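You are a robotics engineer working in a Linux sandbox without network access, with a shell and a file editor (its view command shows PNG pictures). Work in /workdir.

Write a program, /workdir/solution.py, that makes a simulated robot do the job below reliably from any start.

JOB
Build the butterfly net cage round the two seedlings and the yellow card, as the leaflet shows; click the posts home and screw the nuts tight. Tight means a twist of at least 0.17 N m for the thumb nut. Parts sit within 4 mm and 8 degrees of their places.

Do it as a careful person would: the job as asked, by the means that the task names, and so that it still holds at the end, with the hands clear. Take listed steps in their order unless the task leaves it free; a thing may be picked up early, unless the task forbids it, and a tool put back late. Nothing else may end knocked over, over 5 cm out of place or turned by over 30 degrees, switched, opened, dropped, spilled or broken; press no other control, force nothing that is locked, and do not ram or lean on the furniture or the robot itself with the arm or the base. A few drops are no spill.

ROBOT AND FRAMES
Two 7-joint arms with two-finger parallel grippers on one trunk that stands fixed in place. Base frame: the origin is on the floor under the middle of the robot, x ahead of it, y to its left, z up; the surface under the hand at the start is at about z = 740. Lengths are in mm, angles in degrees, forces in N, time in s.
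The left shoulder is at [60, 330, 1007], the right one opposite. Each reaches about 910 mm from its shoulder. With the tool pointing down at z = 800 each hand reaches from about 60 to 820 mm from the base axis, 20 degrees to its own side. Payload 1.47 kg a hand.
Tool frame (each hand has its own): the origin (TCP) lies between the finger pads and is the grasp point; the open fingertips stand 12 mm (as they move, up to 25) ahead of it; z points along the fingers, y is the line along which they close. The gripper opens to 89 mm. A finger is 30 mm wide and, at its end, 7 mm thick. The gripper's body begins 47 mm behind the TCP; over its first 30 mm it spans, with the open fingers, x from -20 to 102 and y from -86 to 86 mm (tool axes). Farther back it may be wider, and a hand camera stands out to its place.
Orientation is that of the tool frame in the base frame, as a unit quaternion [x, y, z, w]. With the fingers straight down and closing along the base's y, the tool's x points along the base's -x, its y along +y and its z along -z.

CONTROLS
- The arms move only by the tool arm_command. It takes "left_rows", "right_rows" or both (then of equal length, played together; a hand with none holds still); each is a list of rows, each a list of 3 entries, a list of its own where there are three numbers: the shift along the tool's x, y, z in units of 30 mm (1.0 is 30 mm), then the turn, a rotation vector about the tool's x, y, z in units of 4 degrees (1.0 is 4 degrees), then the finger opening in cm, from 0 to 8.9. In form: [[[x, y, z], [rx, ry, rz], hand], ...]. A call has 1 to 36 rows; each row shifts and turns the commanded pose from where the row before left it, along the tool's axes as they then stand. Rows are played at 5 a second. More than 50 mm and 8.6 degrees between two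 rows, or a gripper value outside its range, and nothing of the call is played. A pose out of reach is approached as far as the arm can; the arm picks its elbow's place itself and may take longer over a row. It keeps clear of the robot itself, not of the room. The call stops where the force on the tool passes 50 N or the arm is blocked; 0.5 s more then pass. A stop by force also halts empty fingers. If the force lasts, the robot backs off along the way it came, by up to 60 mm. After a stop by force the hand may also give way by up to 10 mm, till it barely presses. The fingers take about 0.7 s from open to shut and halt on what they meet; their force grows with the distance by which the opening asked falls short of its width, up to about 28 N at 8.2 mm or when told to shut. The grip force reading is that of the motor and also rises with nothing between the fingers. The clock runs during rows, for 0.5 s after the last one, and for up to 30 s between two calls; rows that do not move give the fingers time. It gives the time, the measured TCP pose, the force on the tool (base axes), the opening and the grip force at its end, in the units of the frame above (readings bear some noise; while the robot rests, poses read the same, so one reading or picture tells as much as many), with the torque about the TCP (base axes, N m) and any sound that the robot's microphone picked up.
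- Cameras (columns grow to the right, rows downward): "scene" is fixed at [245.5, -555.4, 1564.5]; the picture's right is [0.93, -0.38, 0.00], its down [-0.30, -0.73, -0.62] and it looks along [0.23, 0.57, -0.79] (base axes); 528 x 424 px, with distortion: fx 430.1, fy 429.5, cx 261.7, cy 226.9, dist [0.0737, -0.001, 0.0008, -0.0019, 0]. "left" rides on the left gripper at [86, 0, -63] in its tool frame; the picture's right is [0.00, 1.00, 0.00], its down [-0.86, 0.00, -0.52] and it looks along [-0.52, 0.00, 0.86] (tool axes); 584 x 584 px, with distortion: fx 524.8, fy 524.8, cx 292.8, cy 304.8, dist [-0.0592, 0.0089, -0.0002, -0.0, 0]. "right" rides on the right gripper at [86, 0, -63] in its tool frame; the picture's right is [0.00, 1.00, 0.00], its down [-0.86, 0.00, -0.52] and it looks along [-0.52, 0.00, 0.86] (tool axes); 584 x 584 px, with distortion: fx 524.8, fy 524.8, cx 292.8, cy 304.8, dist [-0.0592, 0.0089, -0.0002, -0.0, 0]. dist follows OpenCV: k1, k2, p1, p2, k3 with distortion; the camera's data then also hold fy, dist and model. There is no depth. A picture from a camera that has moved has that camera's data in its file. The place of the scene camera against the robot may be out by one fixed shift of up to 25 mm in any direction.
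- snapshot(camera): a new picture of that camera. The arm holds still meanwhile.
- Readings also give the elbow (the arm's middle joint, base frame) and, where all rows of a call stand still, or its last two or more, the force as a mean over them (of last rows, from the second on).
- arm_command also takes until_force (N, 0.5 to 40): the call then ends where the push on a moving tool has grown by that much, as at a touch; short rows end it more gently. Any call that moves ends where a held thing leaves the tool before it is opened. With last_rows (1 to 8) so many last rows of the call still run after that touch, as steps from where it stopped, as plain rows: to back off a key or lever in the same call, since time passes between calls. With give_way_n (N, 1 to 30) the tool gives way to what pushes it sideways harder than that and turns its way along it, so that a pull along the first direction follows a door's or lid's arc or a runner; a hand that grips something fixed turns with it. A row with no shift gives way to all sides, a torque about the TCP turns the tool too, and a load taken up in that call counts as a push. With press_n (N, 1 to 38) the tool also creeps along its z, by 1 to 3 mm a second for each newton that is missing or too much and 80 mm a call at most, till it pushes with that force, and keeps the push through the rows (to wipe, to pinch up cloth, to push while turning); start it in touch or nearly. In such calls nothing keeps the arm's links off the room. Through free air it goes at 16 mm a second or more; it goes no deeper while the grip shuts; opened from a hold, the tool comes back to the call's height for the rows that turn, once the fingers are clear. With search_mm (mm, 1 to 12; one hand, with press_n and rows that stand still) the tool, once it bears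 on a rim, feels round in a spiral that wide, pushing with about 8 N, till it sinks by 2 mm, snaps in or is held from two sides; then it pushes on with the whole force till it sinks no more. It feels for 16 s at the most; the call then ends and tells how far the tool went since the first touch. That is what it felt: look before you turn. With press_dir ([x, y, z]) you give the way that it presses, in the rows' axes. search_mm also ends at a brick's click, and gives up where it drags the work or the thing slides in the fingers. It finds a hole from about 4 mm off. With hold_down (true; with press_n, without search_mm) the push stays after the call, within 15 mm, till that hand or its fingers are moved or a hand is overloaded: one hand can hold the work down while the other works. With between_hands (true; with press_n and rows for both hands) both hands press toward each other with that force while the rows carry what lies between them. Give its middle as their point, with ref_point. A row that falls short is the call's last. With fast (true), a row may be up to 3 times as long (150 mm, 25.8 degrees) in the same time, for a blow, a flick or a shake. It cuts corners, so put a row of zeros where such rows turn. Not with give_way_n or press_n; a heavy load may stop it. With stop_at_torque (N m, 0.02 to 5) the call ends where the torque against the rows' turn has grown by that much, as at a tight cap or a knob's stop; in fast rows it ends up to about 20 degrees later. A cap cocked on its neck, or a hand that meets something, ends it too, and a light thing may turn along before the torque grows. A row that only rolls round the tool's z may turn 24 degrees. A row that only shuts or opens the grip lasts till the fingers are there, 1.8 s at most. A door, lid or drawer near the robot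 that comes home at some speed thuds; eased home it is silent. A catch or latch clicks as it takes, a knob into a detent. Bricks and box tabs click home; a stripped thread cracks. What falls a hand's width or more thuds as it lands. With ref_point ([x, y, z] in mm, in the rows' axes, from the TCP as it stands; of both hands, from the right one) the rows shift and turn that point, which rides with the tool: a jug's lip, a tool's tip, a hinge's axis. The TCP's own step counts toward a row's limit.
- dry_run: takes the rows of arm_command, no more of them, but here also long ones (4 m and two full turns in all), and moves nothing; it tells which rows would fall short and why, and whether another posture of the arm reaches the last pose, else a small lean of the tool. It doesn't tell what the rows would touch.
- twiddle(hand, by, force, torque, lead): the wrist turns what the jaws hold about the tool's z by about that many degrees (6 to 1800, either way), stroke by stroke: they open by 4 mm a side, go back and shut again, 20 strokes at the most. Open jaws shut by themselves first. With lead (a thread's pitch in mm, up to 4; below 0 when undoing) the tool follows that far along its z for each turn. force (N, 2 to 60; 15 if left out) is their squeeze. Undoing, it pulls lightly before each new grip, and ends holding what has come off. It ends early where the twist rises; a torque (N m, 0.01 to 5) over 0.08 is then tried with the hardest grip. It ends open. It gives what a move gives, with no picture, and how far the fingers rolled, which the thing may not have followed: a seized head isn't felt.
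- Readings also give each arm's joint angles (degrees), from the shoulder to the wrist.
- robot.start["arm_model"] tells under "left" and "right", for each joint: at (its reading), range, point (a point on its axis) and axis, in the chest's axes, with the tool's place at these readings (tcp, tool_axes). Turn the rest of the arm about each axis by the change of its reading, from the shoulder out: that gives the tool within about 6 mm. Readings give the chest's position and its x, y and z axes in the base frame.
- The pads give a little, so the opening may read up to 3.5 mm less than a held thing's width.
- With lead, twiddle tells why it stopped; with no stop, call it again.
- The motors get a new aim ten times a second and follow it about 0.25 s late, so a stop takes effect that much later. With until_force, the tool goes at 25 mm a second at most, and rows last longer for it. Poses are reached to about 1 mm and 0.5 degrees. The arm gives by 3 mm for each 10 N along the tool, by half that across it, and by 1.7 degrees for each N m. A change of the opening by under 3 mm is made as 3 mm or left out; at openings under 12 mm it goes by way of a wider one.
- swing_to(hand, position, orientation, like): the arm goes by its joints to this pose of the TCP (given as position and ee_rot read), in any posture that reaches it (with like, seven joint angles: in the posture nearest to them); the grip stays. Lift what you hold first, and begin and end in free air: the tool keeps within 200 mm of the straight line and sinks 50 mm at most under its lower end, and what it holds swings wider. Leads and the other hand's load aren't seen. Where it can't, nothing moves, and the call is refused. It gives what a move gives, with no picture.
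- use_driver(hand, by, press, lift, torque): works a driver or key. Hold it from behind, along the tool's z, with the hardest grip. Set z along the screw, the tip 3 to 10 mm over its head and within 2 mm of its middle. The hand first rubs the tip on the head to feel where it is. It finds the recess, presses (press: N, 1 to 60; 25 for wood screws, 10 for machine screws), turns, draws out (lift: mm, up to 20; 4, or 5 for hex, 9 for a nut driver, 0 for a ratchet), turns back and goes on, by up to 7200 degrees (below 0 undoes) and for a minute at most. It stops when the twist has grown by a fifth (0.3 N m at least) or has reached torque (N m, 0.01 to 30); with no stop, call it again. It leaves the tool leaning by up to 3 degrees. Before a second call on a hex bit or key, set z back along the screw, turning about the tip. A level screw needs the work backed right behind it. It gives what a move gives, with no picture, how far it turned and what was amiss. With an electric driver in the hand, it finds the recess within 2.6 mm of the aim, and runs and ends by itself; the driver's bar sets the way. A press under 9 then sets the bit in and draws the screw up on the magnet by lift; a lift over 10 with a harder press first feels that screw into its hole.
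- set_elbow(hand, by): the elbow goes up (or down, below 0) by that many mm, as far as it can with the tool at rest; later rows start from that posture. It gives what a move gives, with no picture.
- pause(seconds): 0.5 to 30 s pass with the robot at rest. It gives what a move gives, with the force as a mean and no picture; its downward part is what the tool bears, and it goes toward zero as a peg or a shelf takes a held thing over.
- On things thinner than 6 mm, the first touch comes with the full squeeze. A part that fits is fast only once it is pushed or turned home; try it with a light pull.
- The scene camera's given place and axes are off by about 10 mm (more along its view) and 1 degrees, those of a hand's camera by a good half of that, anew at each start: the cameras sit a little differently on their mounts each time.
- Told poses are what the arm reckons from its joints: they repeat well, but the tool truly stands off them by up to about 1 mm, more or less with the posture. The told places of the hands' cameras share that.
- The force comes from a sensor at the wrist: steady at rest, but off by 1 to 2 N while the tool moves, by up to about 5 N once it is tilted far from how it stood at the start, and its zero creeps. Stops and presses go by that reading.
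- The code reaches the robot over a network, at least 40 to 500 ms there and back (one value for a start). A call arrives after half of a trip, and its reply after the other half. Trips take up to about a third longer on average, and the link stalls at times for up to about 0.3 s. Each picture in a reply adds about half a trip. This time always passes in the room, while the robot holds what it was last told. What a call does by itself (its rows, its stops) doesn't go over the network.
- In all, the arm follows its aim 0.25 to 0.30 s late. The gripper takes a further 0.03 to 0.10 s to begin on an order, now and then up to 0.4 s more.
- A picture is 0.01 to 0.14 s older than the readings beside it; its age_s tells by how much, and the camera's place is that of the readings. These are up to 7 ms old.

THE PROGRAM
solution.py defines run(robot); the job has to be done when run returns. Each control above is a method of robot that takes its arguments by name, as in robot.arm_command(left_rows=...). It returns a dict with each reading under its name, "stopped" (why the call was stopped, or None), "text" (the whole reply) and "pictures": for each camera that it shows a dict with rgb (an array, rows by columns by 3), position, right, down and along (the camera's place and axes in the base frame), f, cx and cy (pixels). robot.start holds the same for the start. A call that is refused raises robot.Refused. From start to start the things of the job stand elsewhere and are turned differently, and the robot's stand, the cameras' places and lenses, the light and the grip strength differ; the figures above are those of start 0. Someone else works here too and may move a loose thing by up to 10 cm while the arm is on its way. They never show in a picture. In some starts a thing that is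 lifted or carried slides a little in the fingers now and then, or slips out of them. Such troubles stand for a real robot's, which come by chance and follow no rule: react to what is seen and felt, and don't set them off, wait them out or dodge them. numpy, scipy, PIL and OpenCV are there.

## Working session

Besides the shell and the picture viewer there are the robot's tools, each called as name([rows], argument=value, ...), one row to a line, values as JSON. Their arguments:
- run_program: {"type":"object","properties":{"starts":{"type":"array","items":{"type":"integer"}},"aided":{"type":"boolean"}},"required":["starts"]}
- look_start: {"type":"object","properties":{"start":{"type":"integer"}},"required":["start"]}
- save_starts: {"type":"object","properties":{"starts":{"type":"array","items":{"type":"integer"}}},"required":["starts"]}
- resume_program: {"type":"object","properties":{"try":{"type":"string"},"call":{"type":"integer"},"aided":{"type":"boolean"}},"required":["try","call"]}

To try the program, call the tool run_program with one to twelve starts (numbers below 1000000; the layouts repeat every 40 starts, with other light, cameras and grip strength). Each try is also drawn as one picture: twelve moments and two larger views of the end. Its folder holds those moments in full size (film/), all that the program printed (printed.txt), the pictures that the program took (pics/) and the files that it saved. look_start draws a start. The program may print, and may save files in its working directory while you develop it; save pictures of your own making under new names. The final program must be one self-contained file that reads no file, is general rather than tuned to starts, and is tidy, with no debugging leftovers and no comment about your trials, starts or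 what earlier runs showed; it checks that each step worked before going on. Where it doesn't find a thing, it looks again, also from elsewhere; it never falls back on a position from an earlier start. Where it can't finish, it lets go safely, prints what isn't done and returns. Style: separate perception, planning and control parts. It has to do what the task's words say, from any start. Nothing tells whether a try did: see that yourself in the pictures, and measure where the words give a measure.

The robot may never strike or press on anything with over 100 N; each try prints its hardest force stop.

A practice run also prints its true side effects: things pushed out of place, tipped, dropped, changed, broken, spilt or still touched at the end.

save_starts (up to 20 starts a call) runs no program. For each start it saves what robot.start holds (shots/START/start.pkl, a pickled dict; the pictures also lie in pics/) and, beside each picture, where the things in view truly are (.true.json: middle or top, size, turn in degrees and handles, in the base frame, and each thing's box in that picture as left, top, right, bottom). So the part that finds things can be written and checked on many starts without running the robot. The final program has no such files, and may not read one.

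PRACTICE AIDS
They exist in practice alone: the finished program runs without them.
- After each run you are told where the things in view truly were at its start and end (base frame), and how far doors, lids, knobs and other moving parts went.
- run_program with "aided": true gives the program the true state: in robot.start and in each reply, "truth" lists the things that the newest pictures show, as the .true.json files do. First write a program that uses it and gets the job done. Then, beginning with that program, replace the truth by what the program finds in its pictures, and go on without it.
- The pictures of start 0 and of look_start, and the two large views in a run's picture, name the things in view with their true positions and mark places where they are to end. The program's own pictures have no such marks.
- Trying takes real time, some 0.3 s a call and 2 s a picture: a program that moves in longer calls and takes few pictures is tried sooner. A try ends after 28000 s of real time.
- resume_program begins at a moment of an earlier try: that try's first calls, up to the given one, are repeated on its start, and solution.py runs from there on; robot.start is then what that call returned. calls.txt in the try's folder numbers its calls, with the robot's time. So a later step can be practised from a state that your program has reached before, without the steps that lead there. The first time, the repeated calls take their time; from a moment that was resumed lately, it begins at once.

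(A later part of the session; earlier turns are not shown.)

```bash
cd /workdir && cat src/g_job.py
```

```text
# ======================================================================================
# The job
# ======================================================================================

TABLE_HEIGHT = 740.0
RESTS = {"left": shift(330, 480, 1150) @ attitude(200), "right": shift(330, -430, 1150) @ attitude(160)}
SWEEP = [(540, 30), (540, 250), (540, -200), (400, 30), (680, 30)]        # where to look for the base
SURVEY = {"right": [(-45, -150), (40, -330), (-120, -330)],               # where to look round it
          "left": [(-45, 130), (40, 330), (-100, 250), (-100, 450)]}
FINDING_ORDER = (ROOF, LONG_PANEL, SHORT_PANEL, CARD, POST, SEEDLING, NUT)
NEEDED = {kind: len(seats) for kind, seats in LEAFLET}
ATTEMPTS = 6
ATTEMPTS = 4  # dev


class Moved(Mishap):
    """A part is not where the plan took it to be."""


class Bench:
    """Both arms and the scene: getting about and looking."""

    def __init__(self, robot):
        self.link = Link(robot)
        self.arms = {side: Arm(self.link, side) for side in ("right", "left")}
        self.scene = None

    def heights(self):
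        if self.scene is None or self.scene.board is None:
            return Heights(blank_map(TABLE_HEIGHT + 60))
        return Heights.of(self.scene)

    def way_over(self, arm, goal, heights):
        outline = np.vstack([hand_shape(round(arm.opening)).skin, arm.load])
        return route(arm.side, arm.pose, goal, outline, heights, arm.slack)

    def travel(self, arm, goal):
        """Take a hand to above a pose, clear of everything."""
        lifted, *way = self.way_over(arm, goal, self.heights())
        if distance(arm.pose, lifted) > 1:
            arm.follow([lifted], rest=0)
        arm.follow(way, rest=0)

    def rest(self, arm):
        if distance(arm.pose, RESTS[arm.side]) > 20:
            self.travel(arm, RESTS[arm.side])
        if abs(arm.reading("joint angles")[2]) > 30:
            arm.swing_to(RESTS[arm.side])
            note("swung", arm.side, arm.reading("joint angles"))  # dev

    def unwind(self, arm, goal):
        """Bring a hand high up before a goal, by way of its resting place, with its shoulder unwound."""
        note("UNWIND", arm.side, arm.reading("joint angles").round(), len(arm.load))  # dev
        self.rest(arm)
        outward = (place_of(goal) - SHOULDERS[arm.side])[:2]
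        place = SHOULDERS[arm.side][:2] + unit(outward) * min(np.linalg.norm(outward), 500)
        arm.swing_to(shift(*place, 1100) @ attitude(easy_yaw(arm.side, place_of(goal))))
        note("unwound", arm.reading("joint angles").round())  # dev

    def make_room(self, arm):
        for other in self.arms.values():
            if other is not arm:
                self.rest(other)

    def go_over(self, arm, goal):
        """Travel with the other hand out of the way, unwinding the shoulder where it would get stuck."""
        self.make_room(arm)
        if WINDS_UP not in arm.dry_run(self.way_over(arm, goal, self.heights()) + [goal]):
            try:
                self.travel(arm, goal)
            except Mishap:
                if not arm.is_wound_up():
                    raise
            if not arm.is_wound_up():
                return
        self.unwind(arm, goal)
        self.travel(arm, goal)

    def go_to(self, arm, goal):
        self.go_over(arm, goal)
        arm.follow([goal])

    def look_at(self, arm, target, away, like=None, opening=OPEN):
        """A view of a point, or None if that hand cannot get one. Empty fingers move out of the picture."""
        heights = self.heights()
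        for tool in itertools.islice(viewpoints(arm.side, arm.eye, target, away, heights, like), 6):
            self.make_room(arm)
            if arm.reaches(self.way_over(arm, tool, heights) + [tool]):
                self.go_to(arm, tool)
                if arm.order != opening and not len(arm.load):
                    arm.set_fingers(opening)
                return arm.look()
        return None

    def nearest_arms(self, point):
        return sorted(self.arms.values(), key=lambda arm: np.linalg.norm(point - SHOULDERS[arm.side]))

    def any_look_at(self, target, away, first=None, like=None):
        for arm in [first] * bool(first) + self.nearest_arms(target):
            view = self.look_at(arm, target, away, like)
            if view:
                return view
        raise Mishap("no hand can look there")

    def learn_eye(self, arm):
        """Find the base with a hand's camera, and by it the camera's true place; returns the views."""
        inward = 1 if arm.side == "right" else -1
        targets = [np.array([x, y - 100 * inward, TABLE_HEIGHT]) for x, y in SWEEP]
        for number, target in enumerate(([place_of(self.scene.base)] if self.scene else []) + targets):
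            overview = self.look_at(arm, target, 540)
            base = overview and find_base(overview, TABLE_HEIGHT)
            if base is None:
                continue
            middle, views = place_of(base), []
            for away, by, lean, opening in ((430, 0, -31, OPEN), (280, 0, -31, 45), (280, 35, -15, 0)):
                yaw = easy_yaw(arm.side, middle) + inward * (by + wrapped(20 * number, 100))
                views.append(self.look_at(arm, middle, away, attitude(yaw, lean), opening))
            base = calibrate([views[1], views[0], views[2]], TABLE_HEIGHT) if all(views) else None
            note("calibrated", arm.side, LAST.get("shares"), base is not None and place_of(base), place_of(inverse(arm.eye.told_mount) @ arm.eye.mount))  # dev
            if base is not None:
                self.scene = Scene(base)
                return [overview, *views]
        raise Mishap(f"the {arm.side} camera does not find the base")

    def survey(self):
        """Find the base, the board and the parts."""
        for arm in self.arms.values():
            arm.swing_to(RESTS[arm.side])
            note("swung", arm.reading("joint angles"))  # dev
        views = []
        for arm in self.arms.values():
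            views += self.learn_eye(arm)
            for x, y in SURVEY[arm.side]:
                views.append(self.look_at(arm, place_of(self.scene.base) + [x, y, -BASE_HEIGHT], 480))
        views = [view for view in views if view]
        self.scene.board = find_board(views, self.scene.base)
        self.add_parts(views)

    def missing(self, kind):
        return (NEEDED[kind] - sum(part.kind is kind for part in self.scene.loose)
                - sum(entry[0] is kind for entry in self.scene.built))

    def add_parts(self, views):
        for kind in FINDING_ORDER:
            for part in find_parts(kind, views, self.scene, self.missing(kind)) if self.missing(kind) else []:
                self.add_part(part)

    def add_part(self, part):
        note("found", part.kind.name, part.middle, round(tilt_of(part.pose)))  # dev
        holder = part.kind.holder
        self.scene.loose.append(part)
        if holder and sum(shape is holder for shape, _ in self.scene.holders) < NEEDED[part.kind]:
            self.scene.holders.append((holder, part.pose))

    def search(self, kind, near, count=None, within=1000):
        """Look for missing parts on and round the board, beginning near a point; returns those found."""
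        count, board, found, looked_at = count or self.missing(kind), self.scene.board, [], []
        low, high = board.min(0), board.max(0)
        targets = [np.array([x, y, low[2]]) for x in (low[0] + 20, high[0] - 90)
                   for y in np.linspace(low[1] - 40, high[1] + 40, 6)]
        targets.sort(key=lambda target: np.linalg.norm(target - near))
        for target in [np.array([*near[:2], self.scene.ground(near)])] + targets:
            if (len(found) < count and np.linalg.norm((target - near)[:2]) < within
                    and all(np.linalg.norm(target - other) > 100 for other in looked_at)):
                looked_at.append(target)
                target, arm = np.array([*target[:2], self.scene.ground(target)]), self.nearest_arms(target)[0]
                views = [self.look_at(arm, target, 400, attitude(easy_yaw(arm.side, target) + by, -15))
                         for by in (-50, 50)]
                for part in find_parts(kind, [view for view in views if view], self.scene, count - len(found), True):
                    self.add_part(part)
                    found.append(part)
        return found

    def examine(self, part, arm, like):
        """Look at a part from close by and correct its pose."""
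        away = 260 if part.kind in (SHORT_PANEL, LONG_PANEL, ROOF) else 180
        top = apply(part.pose, [0, 0, HANDLING[part.kind].height])
        if tilt_of(part.pose) < 1:
            view = self.any_look_at(top, away, arm, like)
            pose, fit = best_pose(part, [view], self.scene, [part.pose], 4)
            note("examined", part.kind.name, fit, place_of(pose) - place_of(part.pose), turn_of(pose @ inverse(part.pose)))  # dev
            if fit.share > 0.7:
                part.pose = pose
                return
        views = [self.any_look_at(part.middle, away + 30, arm, attitude(easy_yaw(arm.side, top) + by, -5))
                 for by in (-55, 55)]
        spot = shift(*part.middle[:2], self.scene.ground(part.middle)) @ turn(z=heading(part.pose[:3, 0]))
        others = [spot @ turn(z=by) @ pose for look in part.kind.looks for pose in look.poses
                  for by in (range(-12, 13, 3) if look.period else [0])]
        pose, fit = best_pose(part, views, self.scene, [part.pose, *others])
        note("examined twice", part.kind.name, fit, place_of(pose) - place_of(part.pose), tilt_of(pose))  # dev
        if fit.share < 0.6:
            self.scene.loose.remove(part)
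            self.search(part.kind, part.middle)
            raise Moved(f"a {part.kind.name} is not where it was")
        part.pose = pose

    def locate_cage(self, view, others=()):
        """Correct the cage's pose from a view; returns whether the view showed it well enough."""
        results = [fit_cage(view, self.scene, self.scene.base, others)]
        if results[0][1].share < 0.75 or results[0][1].weakest < 0.5:
            results.append(search_cage(view, self.scene, 12, others))
        base, fit = max(results, key=lambda result: result[1].score)
        note("cage", fit, place_of(base) - place_of(self.scene.base), turn_of(base @ inverse(self.scene.base))[2])  # dev
        least = 0.58 if distance(base, self.scene.base) < 4 else 0.72
        if fit.share < least or fit.weakest < least - 0.25 or fit.matched < 25:
            return False
        self.scene.base = base
        return True

    def find_cage(self, arm):
        """Look at the cage from high up, where it shows even if it was moved."""
        view = self.any_look_at(self.scene.cage_top().mean(0) + 30 * UP, 400, arm)
        if not self.locate_cage(view):
            base, fit = search_cage(view, self.scene, 110)
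            note("cage far", fit, place_of(base) - place_of(self.scene.base))  # dev
            if fit.share > 0.5:
                self.scene.base = base

    def look_at_cage(self, arm, seat, away=260, like=None):
        """A view of a seat, with the cage's pose corrected by it."""
        for _ in range(2):
            view = self.any_look_at(place_of(self.scene.base @ seat), away, arm, like)
            if self.locate_cage(view):
                return view
            self.find_cage(arm)
            away, like = away + 80, None
        raise Mishap("the cage is not to be seen")


class Builder:
    """Taking parts to their seats."""

    def __init__(self, bench):
        self.bench, self.scene = bench, bench.scene
        self.move = self.held = None        # the move under way, and its part's pose in the tool's frame
        self.failed = []

    @property
    def arm(self):
        return self.bench.arms[self.move.side]

    def can_do(self, move, heights):
        """Whether the robot says that the arm can fetch a part and bring it to its target."""
        arm, goal = self.bench.arms[move.side], self.scene.base @ move.target @ move.grasp
        self.bench.make_room(arm)
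        outline = np.vstack([hand_shape(30).skin, apply(inverse(move.grasp), move.part.kind.shape.skin)])
        there = self.bench.way_over(arm, move.pick, heights)
        onward = route(move.side, move.pick, goal, outline, heights, HANDLING[move.part.kind].depth)
        return arm.reaches([*there, move.pick], [*onward, shift(z=move.drop) @ goal])

    def choose(self, found):
        """The first of some moves that the arm can do; those like one that failed come last."""
        heights, turned_down, put_off = self.bench.heights(), [], []
        for move in found:
            if any(map(move.starts_like, self.failed)):
                put_off.append(move)
            elif len(turned_down) < 25 and not any(map(move.is_like, turned_down)):
                if self.can_do(move, heights):
                    return move
                turned_down.append(move)
        return next((move for move in put_off[:10] if self.can_do(move, heights)), None)

    def holds(self):
        how = HANDLING[self.move.part.kind]
        return max(0.4 * how.width, how.width - 6, how.squeeze + 1) < self.arm.opening < how.width + 4

    def check_hold(self):
        if not self.holds():
            raise Mishap(f"the {self.move.part.kind.name} is not in the fingers")

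    def hold(self, held):
        """Note the held part's pose in the tool's frame, or None for an empty hand."""
        self.held, arm, kind = held, self.arm, self.move.part.kind
        arm.load, arm.slack = (np.zeros((0, 3)), 0) if held is None else (apply(held, kind.shape.skin), HANDLING[kind].depth)

    def reach_down(self, arm, goal, careful):
        """Take open fingers to a pose from above, the last mm of the way by feel."""
        self.bench.go_over(arm, goal)
        above = shift(z=min(arm.pose[2, 3] - goal[2, 3], careful)) @ goal
        arm.follow([above])
        arm.settle(above, 0.8)
        if arm.feel_to(goal, 5, 5.0) and distance(arm.pose, goal) > 2:
            raise Mishap("the hand met something on its way to a part")

    def confirm(self, move):
        """Look at a move's part from close by; returns the move as it is then to be made."""
        part, before = move.part, move.part.pose
        note("take", part.kind.name, move.side, round(move.cost, 1), place_of(move.pick), yaw_and_swing(move.pick))  # dev
        self.bench.examine(part, self.bench.arms[move.side], move.pick)
        if angle_between(before[:3, 2], part.pose[:3, 2]) < 12:
            found = moves(self.scene, [part], move.target, max(HANDLING[part.kind].drop, move.drop + 1))
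            move = self.choose([other for other in found if other.side == move.side and other.cost < move.cost + 1.5])
            if move:
                return move
        raise Moved(f"a {part.kind.name} has to be taken in another way")

    def take(self, move):
        self.move = move = self.confirm(move)
        arm, part, how = self.arm, move.part, HANDLING[move.part.kind]
        arm.set_fingers(how.wide)
        self.reach_down(arm, move.pick, how.depth + 25)
        arm.settle(move.pick, 0.6)
        arm.set_fingers(how.squeeze)
        note("gripped", arm.opening, arm.reading("force"), place_of(arm.pose) - place_of(move.pick), arm.reading("joint angles").round())  # dev
        self.check_hold()
        self.hold(inverse(move.grasp))
        self.scene.loose.remove(part)

    def goal(self):
        """The tool's pose at which the held part is at its target."""
        return self.scene.base @ self.move.target @ inverse(self.held)

    def height_left(self):
        return self.arm.pose[2, 3] - self.goal()[2, 3]

    def hover(self, entry):
        """Bring the held part over its target and see how it sits in the fingers; returns the view."""
        arm, kind = self.arm, self.move.part.kind
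        aside = -unit(self.goal()[:2, 0]) * HANDLING[kind].aside
        self.bench.go_over(arm, shift(*aside, entry + 15) @ self.goal())
        arm.play([], rest=2)
        self.check_hold()
        view = arm.look()
        held, fit = fit_held(kind, view, self.held, arm.slack)
        note("held", fit, place_of(self.move.grasp @ held), turn_of(self.move.grasp @ held), arm.opening)  # dev
        keep(view, "hover", self.scene, kind, self.held, self.move.target)  # dev
        if fit.share > 0.5:
            self.hold(held)
        return view

    def aim(self, entry):
        """Hover over a seat, and make sure of where the cage stands."""
        kind, view = self.move.part.kind, self.hover(entry)
        if kind is not ROOF and not self.bench.locate_cage(view, [(kind.shape, view.tool @ self.held)]):
            self.bench.find_cage(self.arm)
            view = self.hover(entry)
            self.bench.locate_cage(view, [(kind.shape, view.tool @ self.held)])

    def lower(self, entry, force):
        """Bring the held part down from just over its entry, until it bears."""
        arm, start = self.arm, shift(z=entry + 3) @ self.goal()
        above = [shift(z=z) @ start for z in np.arange(self.height_left() - entry - 3, 0, -4)]
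        arm.follow([next((pose for pose in above if in_reach(arm.side, pose)), start)])
        if not arm.feel_to(start, force, 5.0) or distance(arm.pose, start) < 3:
            arm.settle(start)
        arm.feel_to(shift(z=self.move.drop or -3) @ self.goal(), force, 2.0 if entry < 20 else 4.0)
        note("lowered", self.height_left(), arm.reading("force"), place_of(arm.pose) - place_of(self.goal()))  # dev

    def insert(self, entry, approach):
        """Set the held part into its target, feeling for the way in if it lands on a rim."""
        arm, kind, drop = self.arm, self.move.part.kind, self.move.drop
        how = HANDLING[kind]
        for _ in range(3):
            approach(entry)
            self.lower(entry, how.push)
            if self.height_left() > drop + how.inside:
                arm.press(8, rows=2, search_mm=4)
                note("searched", self.height_left(), place_of(arm.pose) - place_of(self.goal()))  # dev
                if self.height_left() > drop + how.inside / 2 and kind is not NUT:
                    arm.feel_to(shift(z=(drop or -3) - self.height_left()) @ arm.pose, how.push, 3.0)
                    note("lowered", self.height_left())  # dev
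            if 3 < self.height_left() < how.inside and not drop:
                arm.press(6, give_way_n=1.5)
                note("pressed", self.height_left(), arm.reading("force"))  # dev
            self.check_hold()
            if self.height_left() < drop + how.inside:
                return
        raise Mishap(f"the {kind.name} does not go in")

    def let_go(self):
        self.arm.set_fingers(HANDLING[self.move.part.kind].wide)
        self.hold(None)

    def click_home(self, snaps):
        """Push a post that is held in its socket until it clicks. Its stud bears on the palm."""
        arm, link = self.arm, self.bench.link
        if link.snaps == snaps:
            arm.feel_to(shift(z=-36) @ arm.pose, 34 - max(arm.reading("force")[2], 0), 1.5)
            note("pushed", self.height_left(), arm.reading("force"), link.snaps - snaps)  # dev
        if link.snaps == snaps:
            arm.press(38, 15, give_way_n=1.5)
            note("pressed", self.height_left(), arm.reading("force"), link.snaps - snaps)  # dev
        if link.snaps == snaps:
            arm.feel_to(shift(z=-4) @ arm.pose, 8, 0.5)
            note("pushed", self.height_left(), arm.reading("force"), link.snaps - snaps)  # dev
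        if abs(arm.reading("force")[2]) > 8:
            arm.unload()
        if link.snaps == snaps and not arm.is_anchored():
            raise Mishap("a post does not click home")

    def set_down(self):
        """Stand the held part on the board, or in its holder."""
        kind = self.move.part.kind
        self.insert(kind.holder.box.top[0, 2] + 1 if kind.holder else 6, self.hover)
        self.let_go()
        self.scene.loose.append(Part(kind, self.scene.base @ self.move.target))

    def relocate(self, parts, is_good):
        """Stand one of some parts on a free spot."""
        for part in parts:
            move = self.choose(interim_moves(self.scene, part, is_good))
            if move:
                self.take(move)
                self.set_down()
                return
        raise Mishap(f"no {parts[0].kind.name} can be got at")

    def put_back(self):
        """Put the held part back where it was, or look for it if it fell."""
        part = self.move.part
        if self.holds():
            self.move = replace(self.move, target=inverse(self.scene.base) @ part.pose @ self.move.rock, drop=0.0)
            try:
                return self.set_down()
            except Mishap as mishap:
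                print(f"Putting it back failed: {mishap}.")
                note("PUT BACK FAILED", mishap)  # dev
        where = place_of(self.arm.pose @ self.held)
        if self.holds():
            self.arm.feel_to(shift(z=self.scene.ground(where) - where[2]) @ self.arm.pose, 4, 5.0)
        self.let_go()
        self.bench.search(part.kind, where)

    def recover(self):
        """After a mishap, get both hands empty and clear of the work."""
        try:
            if self.held is not None:
                self.put_back()
            for arm in self.bench.arms.values():
                if arm.opening > arm.order + 1.5:
                    arm.set_fingers(min(arm.opening + 15, OPEN))
                self.bench.rest(arm)
        except Mishap as mishap:
            print(f"Getting clear failed: {mishap}.")
            note("RECOVER FAILED", mishap)  # dev

    def attempt(self, step, *arguments):
        """Try a step until it is done; it returns False when it only came nearer to that."""
        self.failed, effort = [], 0.0
        while effort < ATTEMPTS:
            try:
                if step(*arguments):
                    return
                effort += 0.4
            except Moved as mishap:
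                print(f"Planning again: {mishap}.")
                note("MOVED", mishap)  # dev
                effort += 0.4
            except Mishap as mishap:
                print(f"Trying again: {mishap}.")
                note("MISHAP", mishap)  # dev
                effort += 1
                self.failed += [self.move] * bool(self.move)
                self.recover()
        raise Mishap("a step does not succeed")

    def loose(self, kind):
        if not any(part.kind is kind for part in self.scene.loose):
            self.bench.search(kind, place_of(self.scene.base))
        parts = [part for part in self.scene.loose if part.kind is kind]
        if not parts:
            raise Mishap(f"a {kind.name} is not to be found")
        return parts

    def fill_seat(self, kind, seat):
        """Put a part into a seat; returns False if one had to be stood elsewhere first."""
        def plan(parts):
            return moves(self.scene, parts, seat, HANDLING[kind].drop)

        parts = self.loose(kind)
        move = self.choose(plan([part for part in parts if is_upright(part)]))
        if not move:
            if kind not in (SEEDLING, NUT):
                raise Mishap(f"no {kind.name} can be got at")
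            self.relocate(parts, lambda part: plan([part]))
            return False
        if kind is ROOF:
            self.bench.look_at_cage(self.bench.arms[move.side], seat, 330, self.scene.base @ move.target @ move.grasp)
        self.take(move)
        snaps = self.bench.link.snaps
        self.insert(HANDLING[kind].entry, self.aim)
        if kind is POST:
            self.click_home(snaps)
        self.let_go()
        self.scene.built.append((kind, seat))
        return True

    def check_seat(self, kind, seat):
        """Look whether a part sits in its seat. If it is seen elsewhere, the seat counts as empty."""
        top = seat @ shift(z=HANDLING[kind].height)
        for like in (self.arm.pose @ turn(y=-15), None):
            view = self.bench.look_at_cage(self.arm, top, 330 if kind is ROOF else 240, like)
            off, fit = fit_seated(kind, seat, view, self.scene)
            note("seated", kind.name, fit, place_of(off), turn_of(off))  # dev
            keep(view, "seated", self.scene, kind, None, seat)  # dev
            if fit.share > (0.3 if kind is SEEDLING else 0.55) and np.linalg.norm(place_of(off)[:2]) < 3.5:
                return
        if self.bench.search(kind, place_of(self.scene.base @ seat), 1, 330):
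            self.vacate(seat)
            raise Mishap(f"the {kind.name} has not stayed in its seat")

    def vacate(self, seat):
        self.scene.built = [entry for entry in self.scene.built if entry[1] is not seat]

    def tighten(self, seat):
        """Screw a nut down until it is tight."""
        for side, grasp, angle in stroke_plans(self.scene, seat)[:300:10]:
            arm, start = self.bench.arms[side], self.scene.base @ seat @ grasp
            arc = [turned_about(place_of(self.scene.base @ seat), (0, 0, -by), start) for by in range(0, angle + 1, 18)]
            self.bench.make_room(arm)
            if arm.reaches(self.bench.way_over(arm, start, self.bench.heights()), arc):
                break
        else:
            raise Mishap("no hand can turn a nut")
        self.bench.look_at_cage(arm, seat @ shift(z=NUT_HEIGHT), 200, start)
        axis, start = place_of(self.scene.base @ seat), self.scene.base @ seat @ grasp
        note("tighten", side, angle, yaw_and_swing(start))  # dev
        arm.set_fingers(HANDLING[NUT].wide)
        self.reach_down(arm, start, 25)
        screwing = Screwing(arm, axis, start, angle)
        tight = screwing.run()
        note("tight", tight, screwing.twist())  # dev
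        if not tight:
            raise Mishap("a nut does not get tight")

    def complete_seat(self, kind, seat):
        if not any(entry[1] is seat for entry in self.scene.built) and not self.fill_seat(kind, seat):
            return False
        self.check_seat(kind, seat)
        if kind is NUT:
            self.tighten(seat)
        return True

    def lay_out_nuts(self):
        """Stand a nut elsewhere if the finished cage would be in the way of taking it."""
        self.bench.search(NUT, place_of(self.scene.base))
        later = finished(self.scene)
        awkward = [part for part in later.loose if not is_upright(part) or not can_be_picked(later, part)]
        if awkward:
            self.relocate(awkward, lambda part: can_be_picked(later, part))
        return not awkward

    def build(self):
        for kind, seats in LEAFLET:
            if kind is POST:
                self.attempt(self.lay_out_nuts)
            for seat in sorted(seats, key=lambda seat: -(self.scene.base @ seat)[0, 3]):
                self.attempt(self.complete_seat, kind, seat)
                yield kind


def run(robot):
    bench, left_to_do = Bench(robot), dict(NEEDED)
    start_dev(bench)  # dev
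    try:
        bench.survey()
        for kind in Builder(bench).build():
            left_to_do[kind] -= 1
    except Mishap as mishap:
        print(f"Giving up: {mishap}.")
    for arm in bench.arms.values():
        try:
            bench.rest(arm)
        except Mishap as mishap:
            print(f"Not at rest: {mishap}.")
    undone = [f"{count} x {kind.name}" for kind, count in left_to_do.items() if count]
    print(f"Not done: {', '.join(undone)}." if undone else "The cage is built.")
```

```bash
cd /workdir && cat src/e_plan.py
```

```text
# ======================================================================================
# Planning
# ======================================================================================

SHOULDERS = {"left": np.array([60.0, 330.0, 1007.3]), "right": np.array([60.0, -330.0, 1007.3])}
FULL_STRETCH = 643.0            # from shoulder to wrist, with a little to spare
FOLDED = 215.0                  # the least room between a wrist and a shoulder
WRIST_TURN = 112.0              # either way from the middle of its range
CLEARANCES = {9: 0.0, 5: 0.5, 2: 2.0}       # room beside the hand, and the cost of having no more
NEAR, FAR = 8, 24               # room kept on the way, close to its ends and elsewhere


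def wrist_of(tool):
    return place_of(tool) - 247 * tool[:3, 2]


def wrist_room(tool):
    return min(np.linalg.norm(wrist_of(tool) - shoulder) for shoulder in SHOULDERS.values())


def stretch(side, tool):
    """How far the arm has to stretch for a pose of its tool."""
    span = wrist_of(tool) - SHOULDERS[side]
    along = span @ tool[:3, 2]
    return np.hypot(along, np.sqrt(max(span @ span - along ** 2, 0)) - 76)


def easy_yaw(side, point):
    """The tool's yaw at which the wrist is in the middle of its range."""
    return heading(point - SHOULDERS[side]) + 180


def winding(side, tool):
    return wrapped(yaw_and_swing(tool)[0] - easy_yaw(side, place_of(tool)))


def in_reach(side, tool):
    return stretch(side, tool) <= FULL_STRETCH and wrist_room(tool) >= FOLDED and abs(winding(side, tool)) <= WRIST_TURN


class Heights:
    """How high things stand at each place. What is above them can go straight up and down."""

    def __init__(self, chart):
        self.charts = {margin: cv2.dilate(chart, disc(margin)) for margin in (*CLEARANCES, NEAR, FAR)}

    @classmethod
    def of(cls, scene, without=None):
        chart = blank_map(scene.board_height - BOARD_HEIGHT)
        solids = [apply(pose, solid.corners) for shape, pose in scene.things(without) for solid in shape.solids]
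        for corners in sorted([scene.board, *solids], key=lambda points: points[:, 2].max()):
            paint(chart, corners, corners[:, 2].max())
        unseen = int(cells(scene.board.max(0) + 35)[0])
        chart[:, unseen:] = scene.board_height + 250
        return cls(chart)

    def lack(self, points, margin):
        """How far points have to rise to be above everything within a margin of them."""
        columns, rows = np.clip(np.rint(cells(points)).astype(int), 0, np.array(MAP_SIZE) - 1).T
        return float(np.max(self.charts[margin][rows, columns] - points[:, 2]))


def blend(side, start, goal, count):
    """Poses along a straight line, with the wrist turning the way that its range allows."""
    ends = [[*place_of(pose), easy_yaw(side, place_of(pose)) + winding(side, pose), *yaw_and_swing(pose)[1]]
            for pose in (start, goal)]
    return [shift(*row[:3]) @ turn(*row[4:]) @ attitude(row[3]) for row in np.linspace(*ends, count + 1)]


def route(side, start, goal, outline, heights, slack=0.0):
    """A way over everything for points on the tool: straight up, then across to above the goal.

    Across, it runs higher by the slack, and bends to where the arm can reach.
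    """
    swivel = abs(winding(side, goal) - winding(side, start)) + np.linalg.norm(turn_of(inverse(start) @ goal))
    poses = blend(side, start, goal, int(max(distance(start, goal) / 25, swivel / 8)) + 1)
    for _ in range(3):
        needs = []
        for pose in poses:
            points = apply(pose, outline)
            away = min(np.abs(points - apply(end, outline))[:, :2].max() for end in (start, goal))
            lack = heights.lack(points, NEAR) + 10 if away < 40 else heights.lack(points, FAR) + 22
            needs.append(pose[2, 3] + lack + slack)
        needs[0], needs[-1] = max(needs[0], start[2, 3]), max(needs[-1], goal[2, 3])
        levels = np.minimum(np.maximum.accumulate(needs), np.maximum.accumulate(needs[::-1])[::-1])
        for pose, z in zip(poses, levels):
            pose[2, 3] = z
            inward = unit(SHOULDERS[side][:2] - pose[:2, 3])
            pose[:2, 3] += inward * max(0, stretch(side, pose) - FULL_STRETCH) * 1.1
            pose[0, 3] += max(0, FOLDED - 15 - wrist_room(pose))
    return [shift(z=max(0.0, heights.lack(apply(start, outline), NEAR) + 10)) @ start, *poses]


def viewpoints(side, eye, target, away, heights, like=None):
    """Tool poses whose camera looks at a target from so far away; the nearest to like come first."""
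    yaw = easy_yaw(side, target)
    like = attitude(yaw, -31) if like is None else like - shift(*place_of(like)) + np.eye(4)
    attitudes = [like] + [attitude(yaw + by, lean) for by in range(-90, 91, 15) for lean in (0, -15, -31, -45, -60)]
    for pose in sorted(attitudes, key=lambda pose: np.linalg.norm(turn_of(inverse(like) @ pose))):
        tool = shift(*(target - apply(pose @ eye.mount, [0, 0, away]))) @ pose
        sight = apply(tool @ eye.mount, np.linspace([0, 0, 0], [0, 0, away - 75], 40))
        if (in_reach(side, tool) and heights.lack(apply(tool, hand_shape(89).skin), NEAR) < -10
                and heights.lack(sight, 2) < 0):
            yield tool


@dataclass(frozen=True)
class Handling:
    width: float                # of the part between the pads
    squeeze: float              # the opening that is asked to hold it
    wide: float                 # the opening on the way in and out
    height: float               # of the gripped point on the part
    pads: tuple                 # which point of the pads comes there: x, and how far behind the tips
    leans: tuple                # of the tool, about the line along which it closes
    step: float                 # between the directions from which the part can be gripped
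    entry: float                # how far over its seat it starts to go in
    push: float                 # the force that sets it down
    inside: float               # how far over its seat it is surely in
    offsets: tuple = (0,)       # of the gripped point along the part, towards the camera
    drop: float = 0.0           # how far over its seat it may be let go
    aside: float = 0.0          # how far beside its seat it is held to be looked at
    floor: float = -np.inf      # the lowest height on the part that the fingers may come to

    @property
    def depth(self):
        """How deep the part goes between the fingers, and so how far it could slide down in them."""
        return self.pads[0][1]


SMALL_LEANS = (0, -8, -15, -22, -30, 8, 15, 22, 30)
ALL_LEANS = (*SMALL_LEANS, -38, -45, -52, -60, 38, 45, 52, 60)
ANY_LEANS = (*ALL_LEANS, *range(-135, -74, 15), *range(75, 136, 15))
PANEL_PADS = ((0, 36), (0, 28), (0, 20))
ON_EDGE = shift(z=12.2) @ turn(y=90) @ shift(z=-9.5)     # a nut's pose over the ground
HANDLING = {
    CARD: Handling(3, 0, 18, CARD_HEIGHT, ((0, 42), (0, 30)), SMALL_LEANS, 180, SINK, 4, 8, aside=14),
    SEEDLING: Handling(50, 46, 70, POT_HEIGHT - 2, ((0, 18), (0, 11)), ALL_LEANS, 15, SINK, 4, 6),
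    POST: Handling(22, 0, 42, PEG + POST_BODY, ((0, 52),), (0, -8, -15, -22, 8, 15), 90, PEG, 6, 6, aside=14),
    SHORT_PANEL: Handling(4, 0, 18, PANEL_HEIGHT, PANEL_PADS, ALL_LEANS, 180, POST_BODY, 6, 10, (0, -15, 15), 25),
    LONG_PANEL: Handling(4, 0, 18, PANEL_HEIGHT, PANEL_PADS, ALL_LEANS, 180, POST_BODY, 6, 10,
                         (18, 40, -20, -40, -58), 25),
    ROOF: Handling(25, 0, 45, KNOB_TOP, ((0, 18), (0, 15), (0, 13)), (0, -8, -15, -22, 8, 15), 15, STUD, 5, 6,
                   floor=ROOF_PLATE + 2.5),
    NUT: Handling(25, 0, 40, 9.5, ((0, 6.5), (7, 5), (-7, 5), (0, 4), (10.5, 4), (-10.5, 4)), ANY_LEANS, 18,
                  STUD - ROOF_PLATE, 5, 6, aside=14),
}


def is_upright(part):
    return tilt_of(part.pose) < 8


@lru_cache(maxsize=None)
def grasp_styles(kind):
    """Ways to hold a part: a cost and the tool's pose in the part's frame, camera towards +x."""
    how, styles = HANDLING[kind], []
    for lean, (x, depth), (number, offset) in itertools.product(how.leans, how.pads, enumerate(how.offsets)):
        pad = shift(x, 0, tip_depth(how.width) - depth)
        style = shift(offset, 0, how.height) @ attitude(180, lean) @ inverse(pad)
        if apply(style, hand_shape(how.width).skin)[:, 2].min() >= how.floor:
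            cost = abs(lean) * (0.04 if lean > 0 else 0.03) + 0.12 * (how.depth - depth) + 0.3 * number
            styles.append((cost + 0.3 * max(0, abs(x) - 7), style))
    return styles


def station(side, tool, heights, opening, load, drop=0.0):
    """The cost of working at a pose and how far above it the hand has to stay, or None."""
    if not in_reach(side, tool) or tool[2, 2] > -0.45:
        return None
    hand = apply(tool, hand_shape(opening).skin)
    lacks = {margin: max(0.0, heights.lack(hand, margin) + 1.5) for margin in CLEARANCES}
    options = [(CLEARANCES[margin] + 0.06 * lack, lack) for margin, lack in lacks.items() if lack <= drop]
    if not options:
        return None
    rise = max(heights.lack(hand, NEAR), heights.lack(apply(tool, load), NEAR)) + 10
    reach = stretch(side, shift(z=rise) @ tool)
    if reach > FULL_STRETCH:
        return None
    cost, lack = min(options)
    cost += 0.04 * max(0, reach - 615) + 0.01 * max(0, FOLDED + 70 - wrist_room(tool))
    return cost + 0.6 * (winding(side, tool) / WRIST_TURN) ** 2, lack


def is_close(first, second):
    return distance(first, second) < 45 and np.linalg.norm(turn_of(inverse(first) @ second)) < 10


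@dataclass
class Move:
    """A way to take a part to a target."""
    cost: float
    side: str
    part: Part
    rock: np.ndarray            # a round part's turn, or the small tilt that the grip gives a part in its holder
    grasp: np.ndarray           # the tool's pose in the part's frame
    target: np.ndarray          # the part's pose on the base
    drop: float

    @property
    def pick(self):
        return self.part.pose @ self.rock @ self.grasp

    def starts_like(self, other):
        return self.side == other.side and self.part is other.part and is_close(self.pick, other.pick)

    def is_like(self, other):
        return self.starts_like(other) and is_close(self.target @ self.grasp, other.target @ other.grasp)


def picks(side, part, style, heights):
    """The cost, rock and grasp of each direction from which a part can be taken in a style."""
    how = HANDLING[part.kind]
    rocks = (0, 3, -3) if part.kind is LONG_PANEL else (0,)
    load = apply(inverse(style), part.kind.shape.skin)
    lies_level = abs(wrapped(tilt_of(part.pose), 180)) < 8
    for yaw, by in itertools.product(np.arange(0, 360, how.step if lies_level else 180), rocks):
        rock, grasp = (turn(x=by), turn(z=yaw) @ style) if part.kind.period else (turn(z=yaw), style)
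        result = station(side, part.pose @ rock @ grasp, heights, how.wide, load)
        if result:
            yield result[0] + 0.4 * abs(by), rock, grasp


def moves(scene, parts, target, drop):
    """All ways to take one of some parts to a target on the base, the best first."""
    found = []
    for part in parts:
        kind, how = part.kind, HANDLING[part.kind]
        heights, stations = Heights.of(scene, part), {}
        targets = [turned_about(place_of(target), (0, 0, yaw), target) for yaw in np.arange(0, 360, kind.period or how.step)]
        for side, (number, (cost, style)) in itertools.product(SHOULDERS, enumerate(grasp_styles(kind))):
            for (pick_cost, rock, grasp), turned in itertools.product(picks(side, part, style, heights), targets):
                key = side, number, round(heading((turned @ grasp)[:3, 1])) % 360
                if key not in stations:
                    load = apply(inverse(grasp), kind.shape.skin)
                    stations[key] = station(side, scene.base @ turned @ grasp, heights, how.wide, load, drop)
                if stations[key]:
                    outward = unit(place_of(target)[:2]) @ (turned @ grasp)[:2, 0]
                    total = cost + pick_cost + stations[key][0] - 0.3 * outward
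                    found.append(Move(total, side, part, rock, grasp, turned, stations[key][1]))
    return sorted(found, key=lambda move: move.cost)


def finished(scene):
    """The scene as it will be once the roof is on."""
    built = [(kind, seat) for kind, seats in LEAFLET if kind is not NUT for seat in seats]
    return replace(scene, built=built, loose=[part for part in scene.loose if part.kind is NUT])


def can_be_picked(scene, part):
    heights = Heights.of(scene, part)
    return any(cost < 2 for side in SHOULDERS for _, style in grasp_styles(part.kind)
               for cost, _, _ in picks(side, part, style, heights))


def free_spots(scene, part):
    """Upright poses on the board with room all round, those that both arms reach best first."""
    taken = blank_map()
    for shape, pose in scene.things(part):
        paint(taken, apply(pose, shape.box.corners), 1)
    room = cv2.distanceTransform(np.uint8(taken == 0), cv2.DIST_L2, 3) * CELL
    spots = []
    for x, y, _ in grid(460, 460, 0, 20) + scene.board.mean(0):
        spot = shift(x, y, scene.board_height)
        if inside(scene.board, (x, y)) > 32 and sample(room, cells((x, y))) > 45:
            reach = max(stretch(side, spot @ shift(z=30) @ TOOL_DOWN) for side in SHOULDERS)
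            spots.append((max(reach, 560) - 2 * min(sample(room, cells((x, y))), 75), spot))
    return [spot for _, spot in sorted(spots, key=lambda entry: entry[0])]


def interim_moves(scene, part, is_good):
    """Ways to stand a part on a free spot for which is_good holds, the best first.

    Where that cannot be done with a nut in one go, it is first stood on its edge.
    """
    spots = []
    for spot in free_spots(scene, part):
        if len(spots) < 12 and all(distance(spot, other) > 45 for other in spots):
            spots.append(spot)
    for posture in (shift(), ON_EDGE, ON_EDGE @ turn(z=180)) if part.kind is NUT else (shift(),):
        lists = (moves(scene, [part], inverse(scene.base) @ spot @ posture, 11 if part.kind is NUT else 1)
                 for spot in spots if is_good(Part(part.kind, spot)))
        yield from sorted(itertools.chain(*itertools.islice(filter(None, lists), 3)), key=lambda move: move.cost)


def stroke_plans(scene, seat):
    """Ways to turn a nut: the arm, the grasp at the start of a stroke and its angle; best first."""
    how, found = HANDLING[NUT], []
    heights = Heights.of(replace(scene, built=[entry for entry in scene.built if distance(entry[1], seat) > 15]))
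    for side, (cost, style) in itertools.product(SHOULDERS, grasp_styles(NUT)):
        grasps = [turn(z=yaw) @ style for yaw in np.arange(0, -360, -how.step)]
        stations = [station(side, scene.base @ seat @ grasp, heights, how.wide, np.zeros((1, 3))) for grasp in grasps]
        for first, count in itertools.product(range(len(grasps)), (2, 4, 6, 8)):
            run = (stations * 2)[first:first + count + 1]
            if all(run):
                found.append((cost + max(entry[0] for entry in run) + 6 / count, side, grasps[first], count * how.step))
    return [entry[1:] for entry in sorted(found, key=lambda entry: entry[0])]
```

```bash
cd /workdir && cat src/f_control.py src/dev_tail.py sm.py
```

```text
# ======================================================================================
# Control
# ======================================================================================

MOST_ROWS, ROW_SHIFT, ROW_TURN, ROW_ROLL = 36, 45.0, 8.0, 22.0
OPEN = 89.0
POSTURE = [0, 0, 0, 100, 0, 100, 0]         # joint angles with the elbow up, and shoulder and wrist unwound
WINDS_UP = "joint 1 at its end"


class Mishap(Exception):
    """A step did not go as planned."""


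class Link:
    """The robot and its newest readings."""

    def __init__(self, robot):
        self.robot, self.readings = robot, dict(robot.start)
        self.snaps = 0                      # how often a part was heard to click home

    def call(self, control, **arguments):
        try:
            reply = getattr(self.robot, control)(**arguments)
        except self.robot.Refused as refusal:
            raise Mishap(f"the robot refused {control}: {refusal}") from refusal
        self.readings.update(reply)
        self.snaps += "snap" in str(reply.get("heard"))
        trace_call(control, arguments, reply)  # dev
        return reply


def line(start, goal, step=ROW_SHIFT):
    """Poses on the straight line to a goal, a row apart."""
    rotation = turn_of(inverse(start) @ goal)
    count = int(max(distance(start, goal) / step, np.linalg.norm(rotation) / ROW_TURN)) + 1
    return [shift(*((place_of(goal) - place_of(start)) * k / count)) @ start @ turn(*(rotation * k / count))
            for k in range(1, count + 1)]


class Arm:
    def __init__(self, link, side):
        self.link, self.side = link, side
        self.order = OPEN                   # the opening that is asked of the fingers
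        self.load = np.zeros((0, 3))        # points on what it holds, in the tool's frame
        self.slack = 0.0                    # how far that could slide down in the fingers
        self.eye = Eye(link.readings["pictures"][side], self.pose)

    def reading(self, name):
        return np.array(self.link.readings[f"{self.side}_{name}"], float)

    @property
    def pose(self):
        pose = shift(*self.reading("position"))
        pose[:3, :3] = Rotation.from_quat(self.reading("ee_rot")).as_matrix()
        return pose

    @property
    def opening(self):
        return float(self.reading("grip_width"))

    def look(self):
        picture = self.link.call("snapshot", camera=self.side)["pictures"][self.side]
        return View(picture, self.eye, place_of(self.pose), self.opening)

    def rows(self, steps):
        return [[(place_of(step) / 30).tolist(), (turn_of(step) / 4).tolist(), self.order / 10] for step in steps]

    def steps_to(self, poses):
        return [inverse(before) @ after for before, after in zip([self.pose, *poses], poses)]

    def play(self, steps, rest=0, **options):
        """Play steps in the tool's frame and some rows of rest; returns why they were stopped, or None."""
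        rows = self.rows([*steps, *[shift()] * rest])
        for first in range(0, len(rows), MOST_ROWS):
            reply = self.link.call("arm_command", **{f"{self.side}_rows": rows[first:first + MOST_ROWS]}, **options)
            if reply["stopped"]:
                return reply["stopped"]
        return None

    def follow(self, poses, rest=1):
        """Go through free air along poses."""
        dense = [pose for before, after in zip([self.pose, *poses], poses) for pose in line(before, after)]
        stopped = self.play(self.steps_to(dense), rest)
        if not stopped and 10 < distance(self.pose, poses[-1]) < 30:
            stopped = self.play(self.steps_to(line(self.pose, poses[-1])), 1)
        if stopped or distance(self.pose, poses[-1]) > 10:
            note("short", self.side, self.reading("joint angles"), self.reading("elbow"), place_of(poses[-1]), distance(self.pose, poses[-1]))  # dev
            raise Mishap(f"the {self.side} arm did not get there: {stopped or 'out of reach'}")

    def dry_run(self, *ways):
        """What the robot says of some lists of poses, followed one after the other."""
        count = MOST_ROWS // len(ways) - 2
        picked = [pose for way in ways for pose in [*way[:-2][::len(way) // count + 1], *way[-2:]]]
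        return self.link.call("dry_run", **{f"{self.side}_rows": self.rows(self.steps_to(picked))})["text"]

    def reaches(self, *ways):
        """Whether the arm can follow some ways, if need be after its shoulder was unwound."""
        verdict = self.dry_run(*ways)
        return "every row is in reach" in verdict or WINDS_UP in verdict

    def settle(self, goal, within=0.45):
        """Work off what the arm misses of a pose close by."""
        for _ in range(5):
            if distance(self.pose, goal) < within and np.linalg.norm(turn_of(inverse(self.pose) @ goal)) < 0.3:
                return
            self.follow([goal])

    def feel_to(self, goal, force, step=4.0):
        """Go straight to a pose, slowly; returns whether something stopped the tool on its way."""
        return bool(self.play(self.steps_to(line(self.pose, goal, step)), rest=1, until_force=force))

    def is_wound_up(self):
        """Whether the shoulder has gone the long way round. With a load, only near its end does that count."""
        swivel, lean = self.reading("joint angles")[:2]
        return lean < 0 and abs(swivel) > (150 if len(self.load) else 75)

    def swing_to(self, goal):
        """Go to a pose by the joints, into the unwound posture."""
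        self.link.call("swing_to", hand=self.side, position=place_of(goal).tolist(),
                       orientation=Rotation.from_matrix(goal[:3, :3]).as_quat().tolist(), like=POSTURE)

    def twist(self, point):
        """The torque on the tool about the vertical through a point, in N m."""
        lever = (place_of(self.pose) - point) / 1000
        return float((self.reading("moment") + np.cross(lever, self.reading("force")))[2])

    def set_fingers(self, opening):
        self.order = opening
        self.play([], rest=2)

    def press(self, force, rows=10, **options):
        """Push straight down with a force, and give way to what pushes from the side."""
        self.play([], rows, press_n=force, press_dir=(-self.pose[2, :3]).tolist(), **options)

    def unload(self):
        self.press(1, give_way_n=1)

    def is_anchored(self):
        """Whether what the hand holds withstands a light pull."""
        self.play([], rest=3)
        before = self.reading("force")[2]
        self.play(self.steps_to([shift(z=1.5) @ self.pose]), rest=3)
        return before - self.reading("force")[2] > 1.5


class Screwing:
    """Strokes of a hand that turn a thumb nut about its upright stud.

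    The pads creep under load, so the twist is read right after each step. Three readings count.
    """

    PITCH, STEP = 1.0, 6.0
    BEARING, TIGHT, LEAST = 0.06, 0.22, 0.185   # twists in N m: the nut bears; the aim; the least that will do

    def __init__(self, arm, axis, start, angle):
        self.arm, self.axis, self.start, self.angle = arm, axis, start, angle
        self.bears, self.twists = False, []

    def steps(self, by, most):
        """Equal steps that turn the tool clockwise about the stud and follow its thread."""
        count = max(1, int(np.ceil(abs(by) / most)))
        moved = shift(z=-self.PITCH * by / count / 360) @ turned_about(self.axis, (0, 0, -by / count), self.start)
        return [inverse(self.start) @ moved] * count

    def turned(self):
        return wrapped(-turn_of(self.arm.pose @ inverse(self.start))[2] - 90) + 90

    def twist(self):
        return sorted([0, 0, 0, *self.twists])[-3]

    def has_ended(self):
        """Whether the nut is tight, or has borne for so long that the fingers or the cage must be slipping."""
        return self.twist() >= self.TIGHT or np.sum(np.maximum.accumulate([0, *self.twists]) > 2 * self.BEARING) > 11

    def advance(self, at_rest):
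        """Turn on briskly until the nut bears, and from then on by small steps."""
        if self.bears:
            self.arm.play(self.steps(self.STEP, self.STEP / 2))
            self.twists.append(self.arm.twist(self.axis) - at_rest)
            if len(self.twists) > 2 and max(self.twists[-5:]) < self.BEARING / 2:
                self.bears, self.twists = False, []
        else:
            self.bears = bool(self.arm.play(self.steps(self.angle - self.turned(), ROW_TURN), stop_at_torque=self.BEARING))

    def stroke(self):
        """Grip, turn, let go and turn back."""
        arm, push = self.arm, inverse(self.start) @ shift(z=-0.7) @ self.start
        arm.settle(self.start, 1.3)
        at_rest = arm.twist(self.axis)
        arm.order = 0
        arm.play([shift(), push])
        if not 19 < arm.opening < 28:
            raise Mishap("there is no nut between the fingers")
        for _ in range(40):
            self.advance(at_rest)
            if self.has_ended() or self.turned() > self.angle - self.STEP:
                break
        note("stroke", self.turned(), arm.reading("force"), arm.opening, np.round(np.array(self.twists) * 100))  # dev
        arm.set_fingers(HANDLING[NUT].wide)
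        if not self.has_ended():
            arm.play(self.steps(-self.turned(), ROW_ROLL) + [inverse(push)], rest=1, fast=True)

    def run(self):
        """Returns whether the nut is tight."""
        for _ in range(int(6.5 * 360 / self.angle) + 1):
            if not self.has_ended():
                self.stroke()
        return self.twist() >= self.LEAST


import pickle, time, traceback
np.set_printoptions(precision=1, suppress=True, linewidth=200)
DEV = dict(bench=None, kept=[], log=open('log.txt', 'w'), calls=0)
def _f(x):
    if isinstance(x, Fit): return '[%.2f %.2f/%d]' % (x.share, x.weakest, x.matched)
    if isinstance(x, (float, np.floating)): return '%.2f' % x
    if isinstance(x, tuple): return ' '.join(_f(v) for v in x)
    return str(x)
def note(*a):
    DEV['log'].write('#%d t%.0f %s\n' % (DEV['calls'], DEV['bench'].link.readings['t'], ' '.join(_f(x) for x in a))); DEV['log'].flush()
def trace_call(control, arguments, reply):
    DEV['calls'] += 1
    if control == 'dry_run':
        if 'every row' not in reply['text']: note('   dry', reply['text'][:150])
        return
    if reply.get('heard') or (reply.get('stopped') and not arguments.get('until_force')): note('   reply', control, reply.get('heard'), reply.get('stopped'))
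def _scene(s):
    names = {k.shape: k.name for k in NEEDED}; hold = {k.holder: k.name for k in NEEDED if k.holder}
    return dict(base=s.base, board=s.board, holders=[(hold[h], p) for h, p in s.holders], loose=[(p.kind.name, p.pose) for p in s.loose], built=[(k.name, p) for k, p in s.built])
def keep(view, tag, scene, kind, held, target):
    b = DEV['bench']; v = {k: x for k, x in view.__dict__.items() if k not in ('_kept', 'eye')}; v['rgb'] = cv2.imencode('.png', v['rgb'])[1]
    DEV['kept'].append(dict(tag=tag, view=v, eye=dict(view.eye.__dict__), scene=_scene(scene), kind=kind.name, held=held, target=target, truth=b.link.readings.get('truth'), call=DEV['calls'],
                            eyes={s: dict(a.eye.__dict__) for s, a in b.arms.items()}))
def start_dev(bench): DEV['bench'] = bench
_run = run
def run(robot):
    try: _run(robot)
    except Exception:
        note(traceback.format_exc()); print(traceback.format_exc()[-700:])
    pickle.dump(DEV['kept'], open('kept.pkl', 'wb'))
# one line per part: what happened
import sys,glob,re
for d in [x for a in sys.argv[1:] for x in sorted(glob.glob('runs/'+a+'*'))]:
    print('==',d[5:]); cur=''
    for l in open(d+'/log.txt'):
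        w=l.split()
        if len(w)<3: print(l.rstrip()[:150]); continue
        k=w[2]; vec=[re.sub(r'\s+',' ',x).strip() for x in re.findall(r'\[([^\]]*)\]',l)]
        if k=='take':
            if cur: print(cur)
            m=re.match(r'.*take (.*) (left|right) (\S+) ',l); sw=[float(x) for x in vec[1].split()]
            cur='%s %s %s c%s l%.0f:'%(w[0],m[1].split()[-1],m[2][0].upper(),m[3][:-1],(sw[0]**2+sw[1]**2)**.5)
        elif k=='held':
            p=[float(x) for x in vec[1].split()]; t=[float(x) for x in vec[2].split()]
            if max(map(abs,p))>2 or max(map(abs,t))>2 or float(vec[0].split()[0])<.5: cur+=' held(%s|%s|%s)'%(vec[0].split()[0],vec[1],vec[2])
        elif k in('lowered','searched','pushed','pressed'): cur+=' %s%.1f'%(k[:2],float(w[3]))
        elif k=='cage':
            p=[float(x) for x in vec[1].split()]
            if float(vec[0].split()[0])<.6 or max(map(abs,p))>2.5: cur+=' cage%s(%s|%s)'%('far' if 'far' in l else '',vec[0],vec[1])
        elif k=='seated':
            p=[float(x) for x in vec[1].split()]
            if float(vec[0].split()[0])<.7 or max(map(abs,p[:2]))>2 or abs(p[2])>(5 if 'nut' in l else 2): cur+=' seat(%s|%s)'%(vec[0],vec[1])
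        elif k in ('MISHAP','MOVED','PUT','RECOVER','UNWIND'): cur+=' !!'+' '.join(w[3:])[:70]
        elif k=='reply' and ('thud' in l or 'crack' in l): cur+=' THUD' if 'thud' in l else ' CRACK'
        elif k in('tight','screwed','tighten'): cur+=' '+k+'('+re.sub(r'\s+',' ',' '.join(w[3:]))[:60]+')'
    print(cur)
```

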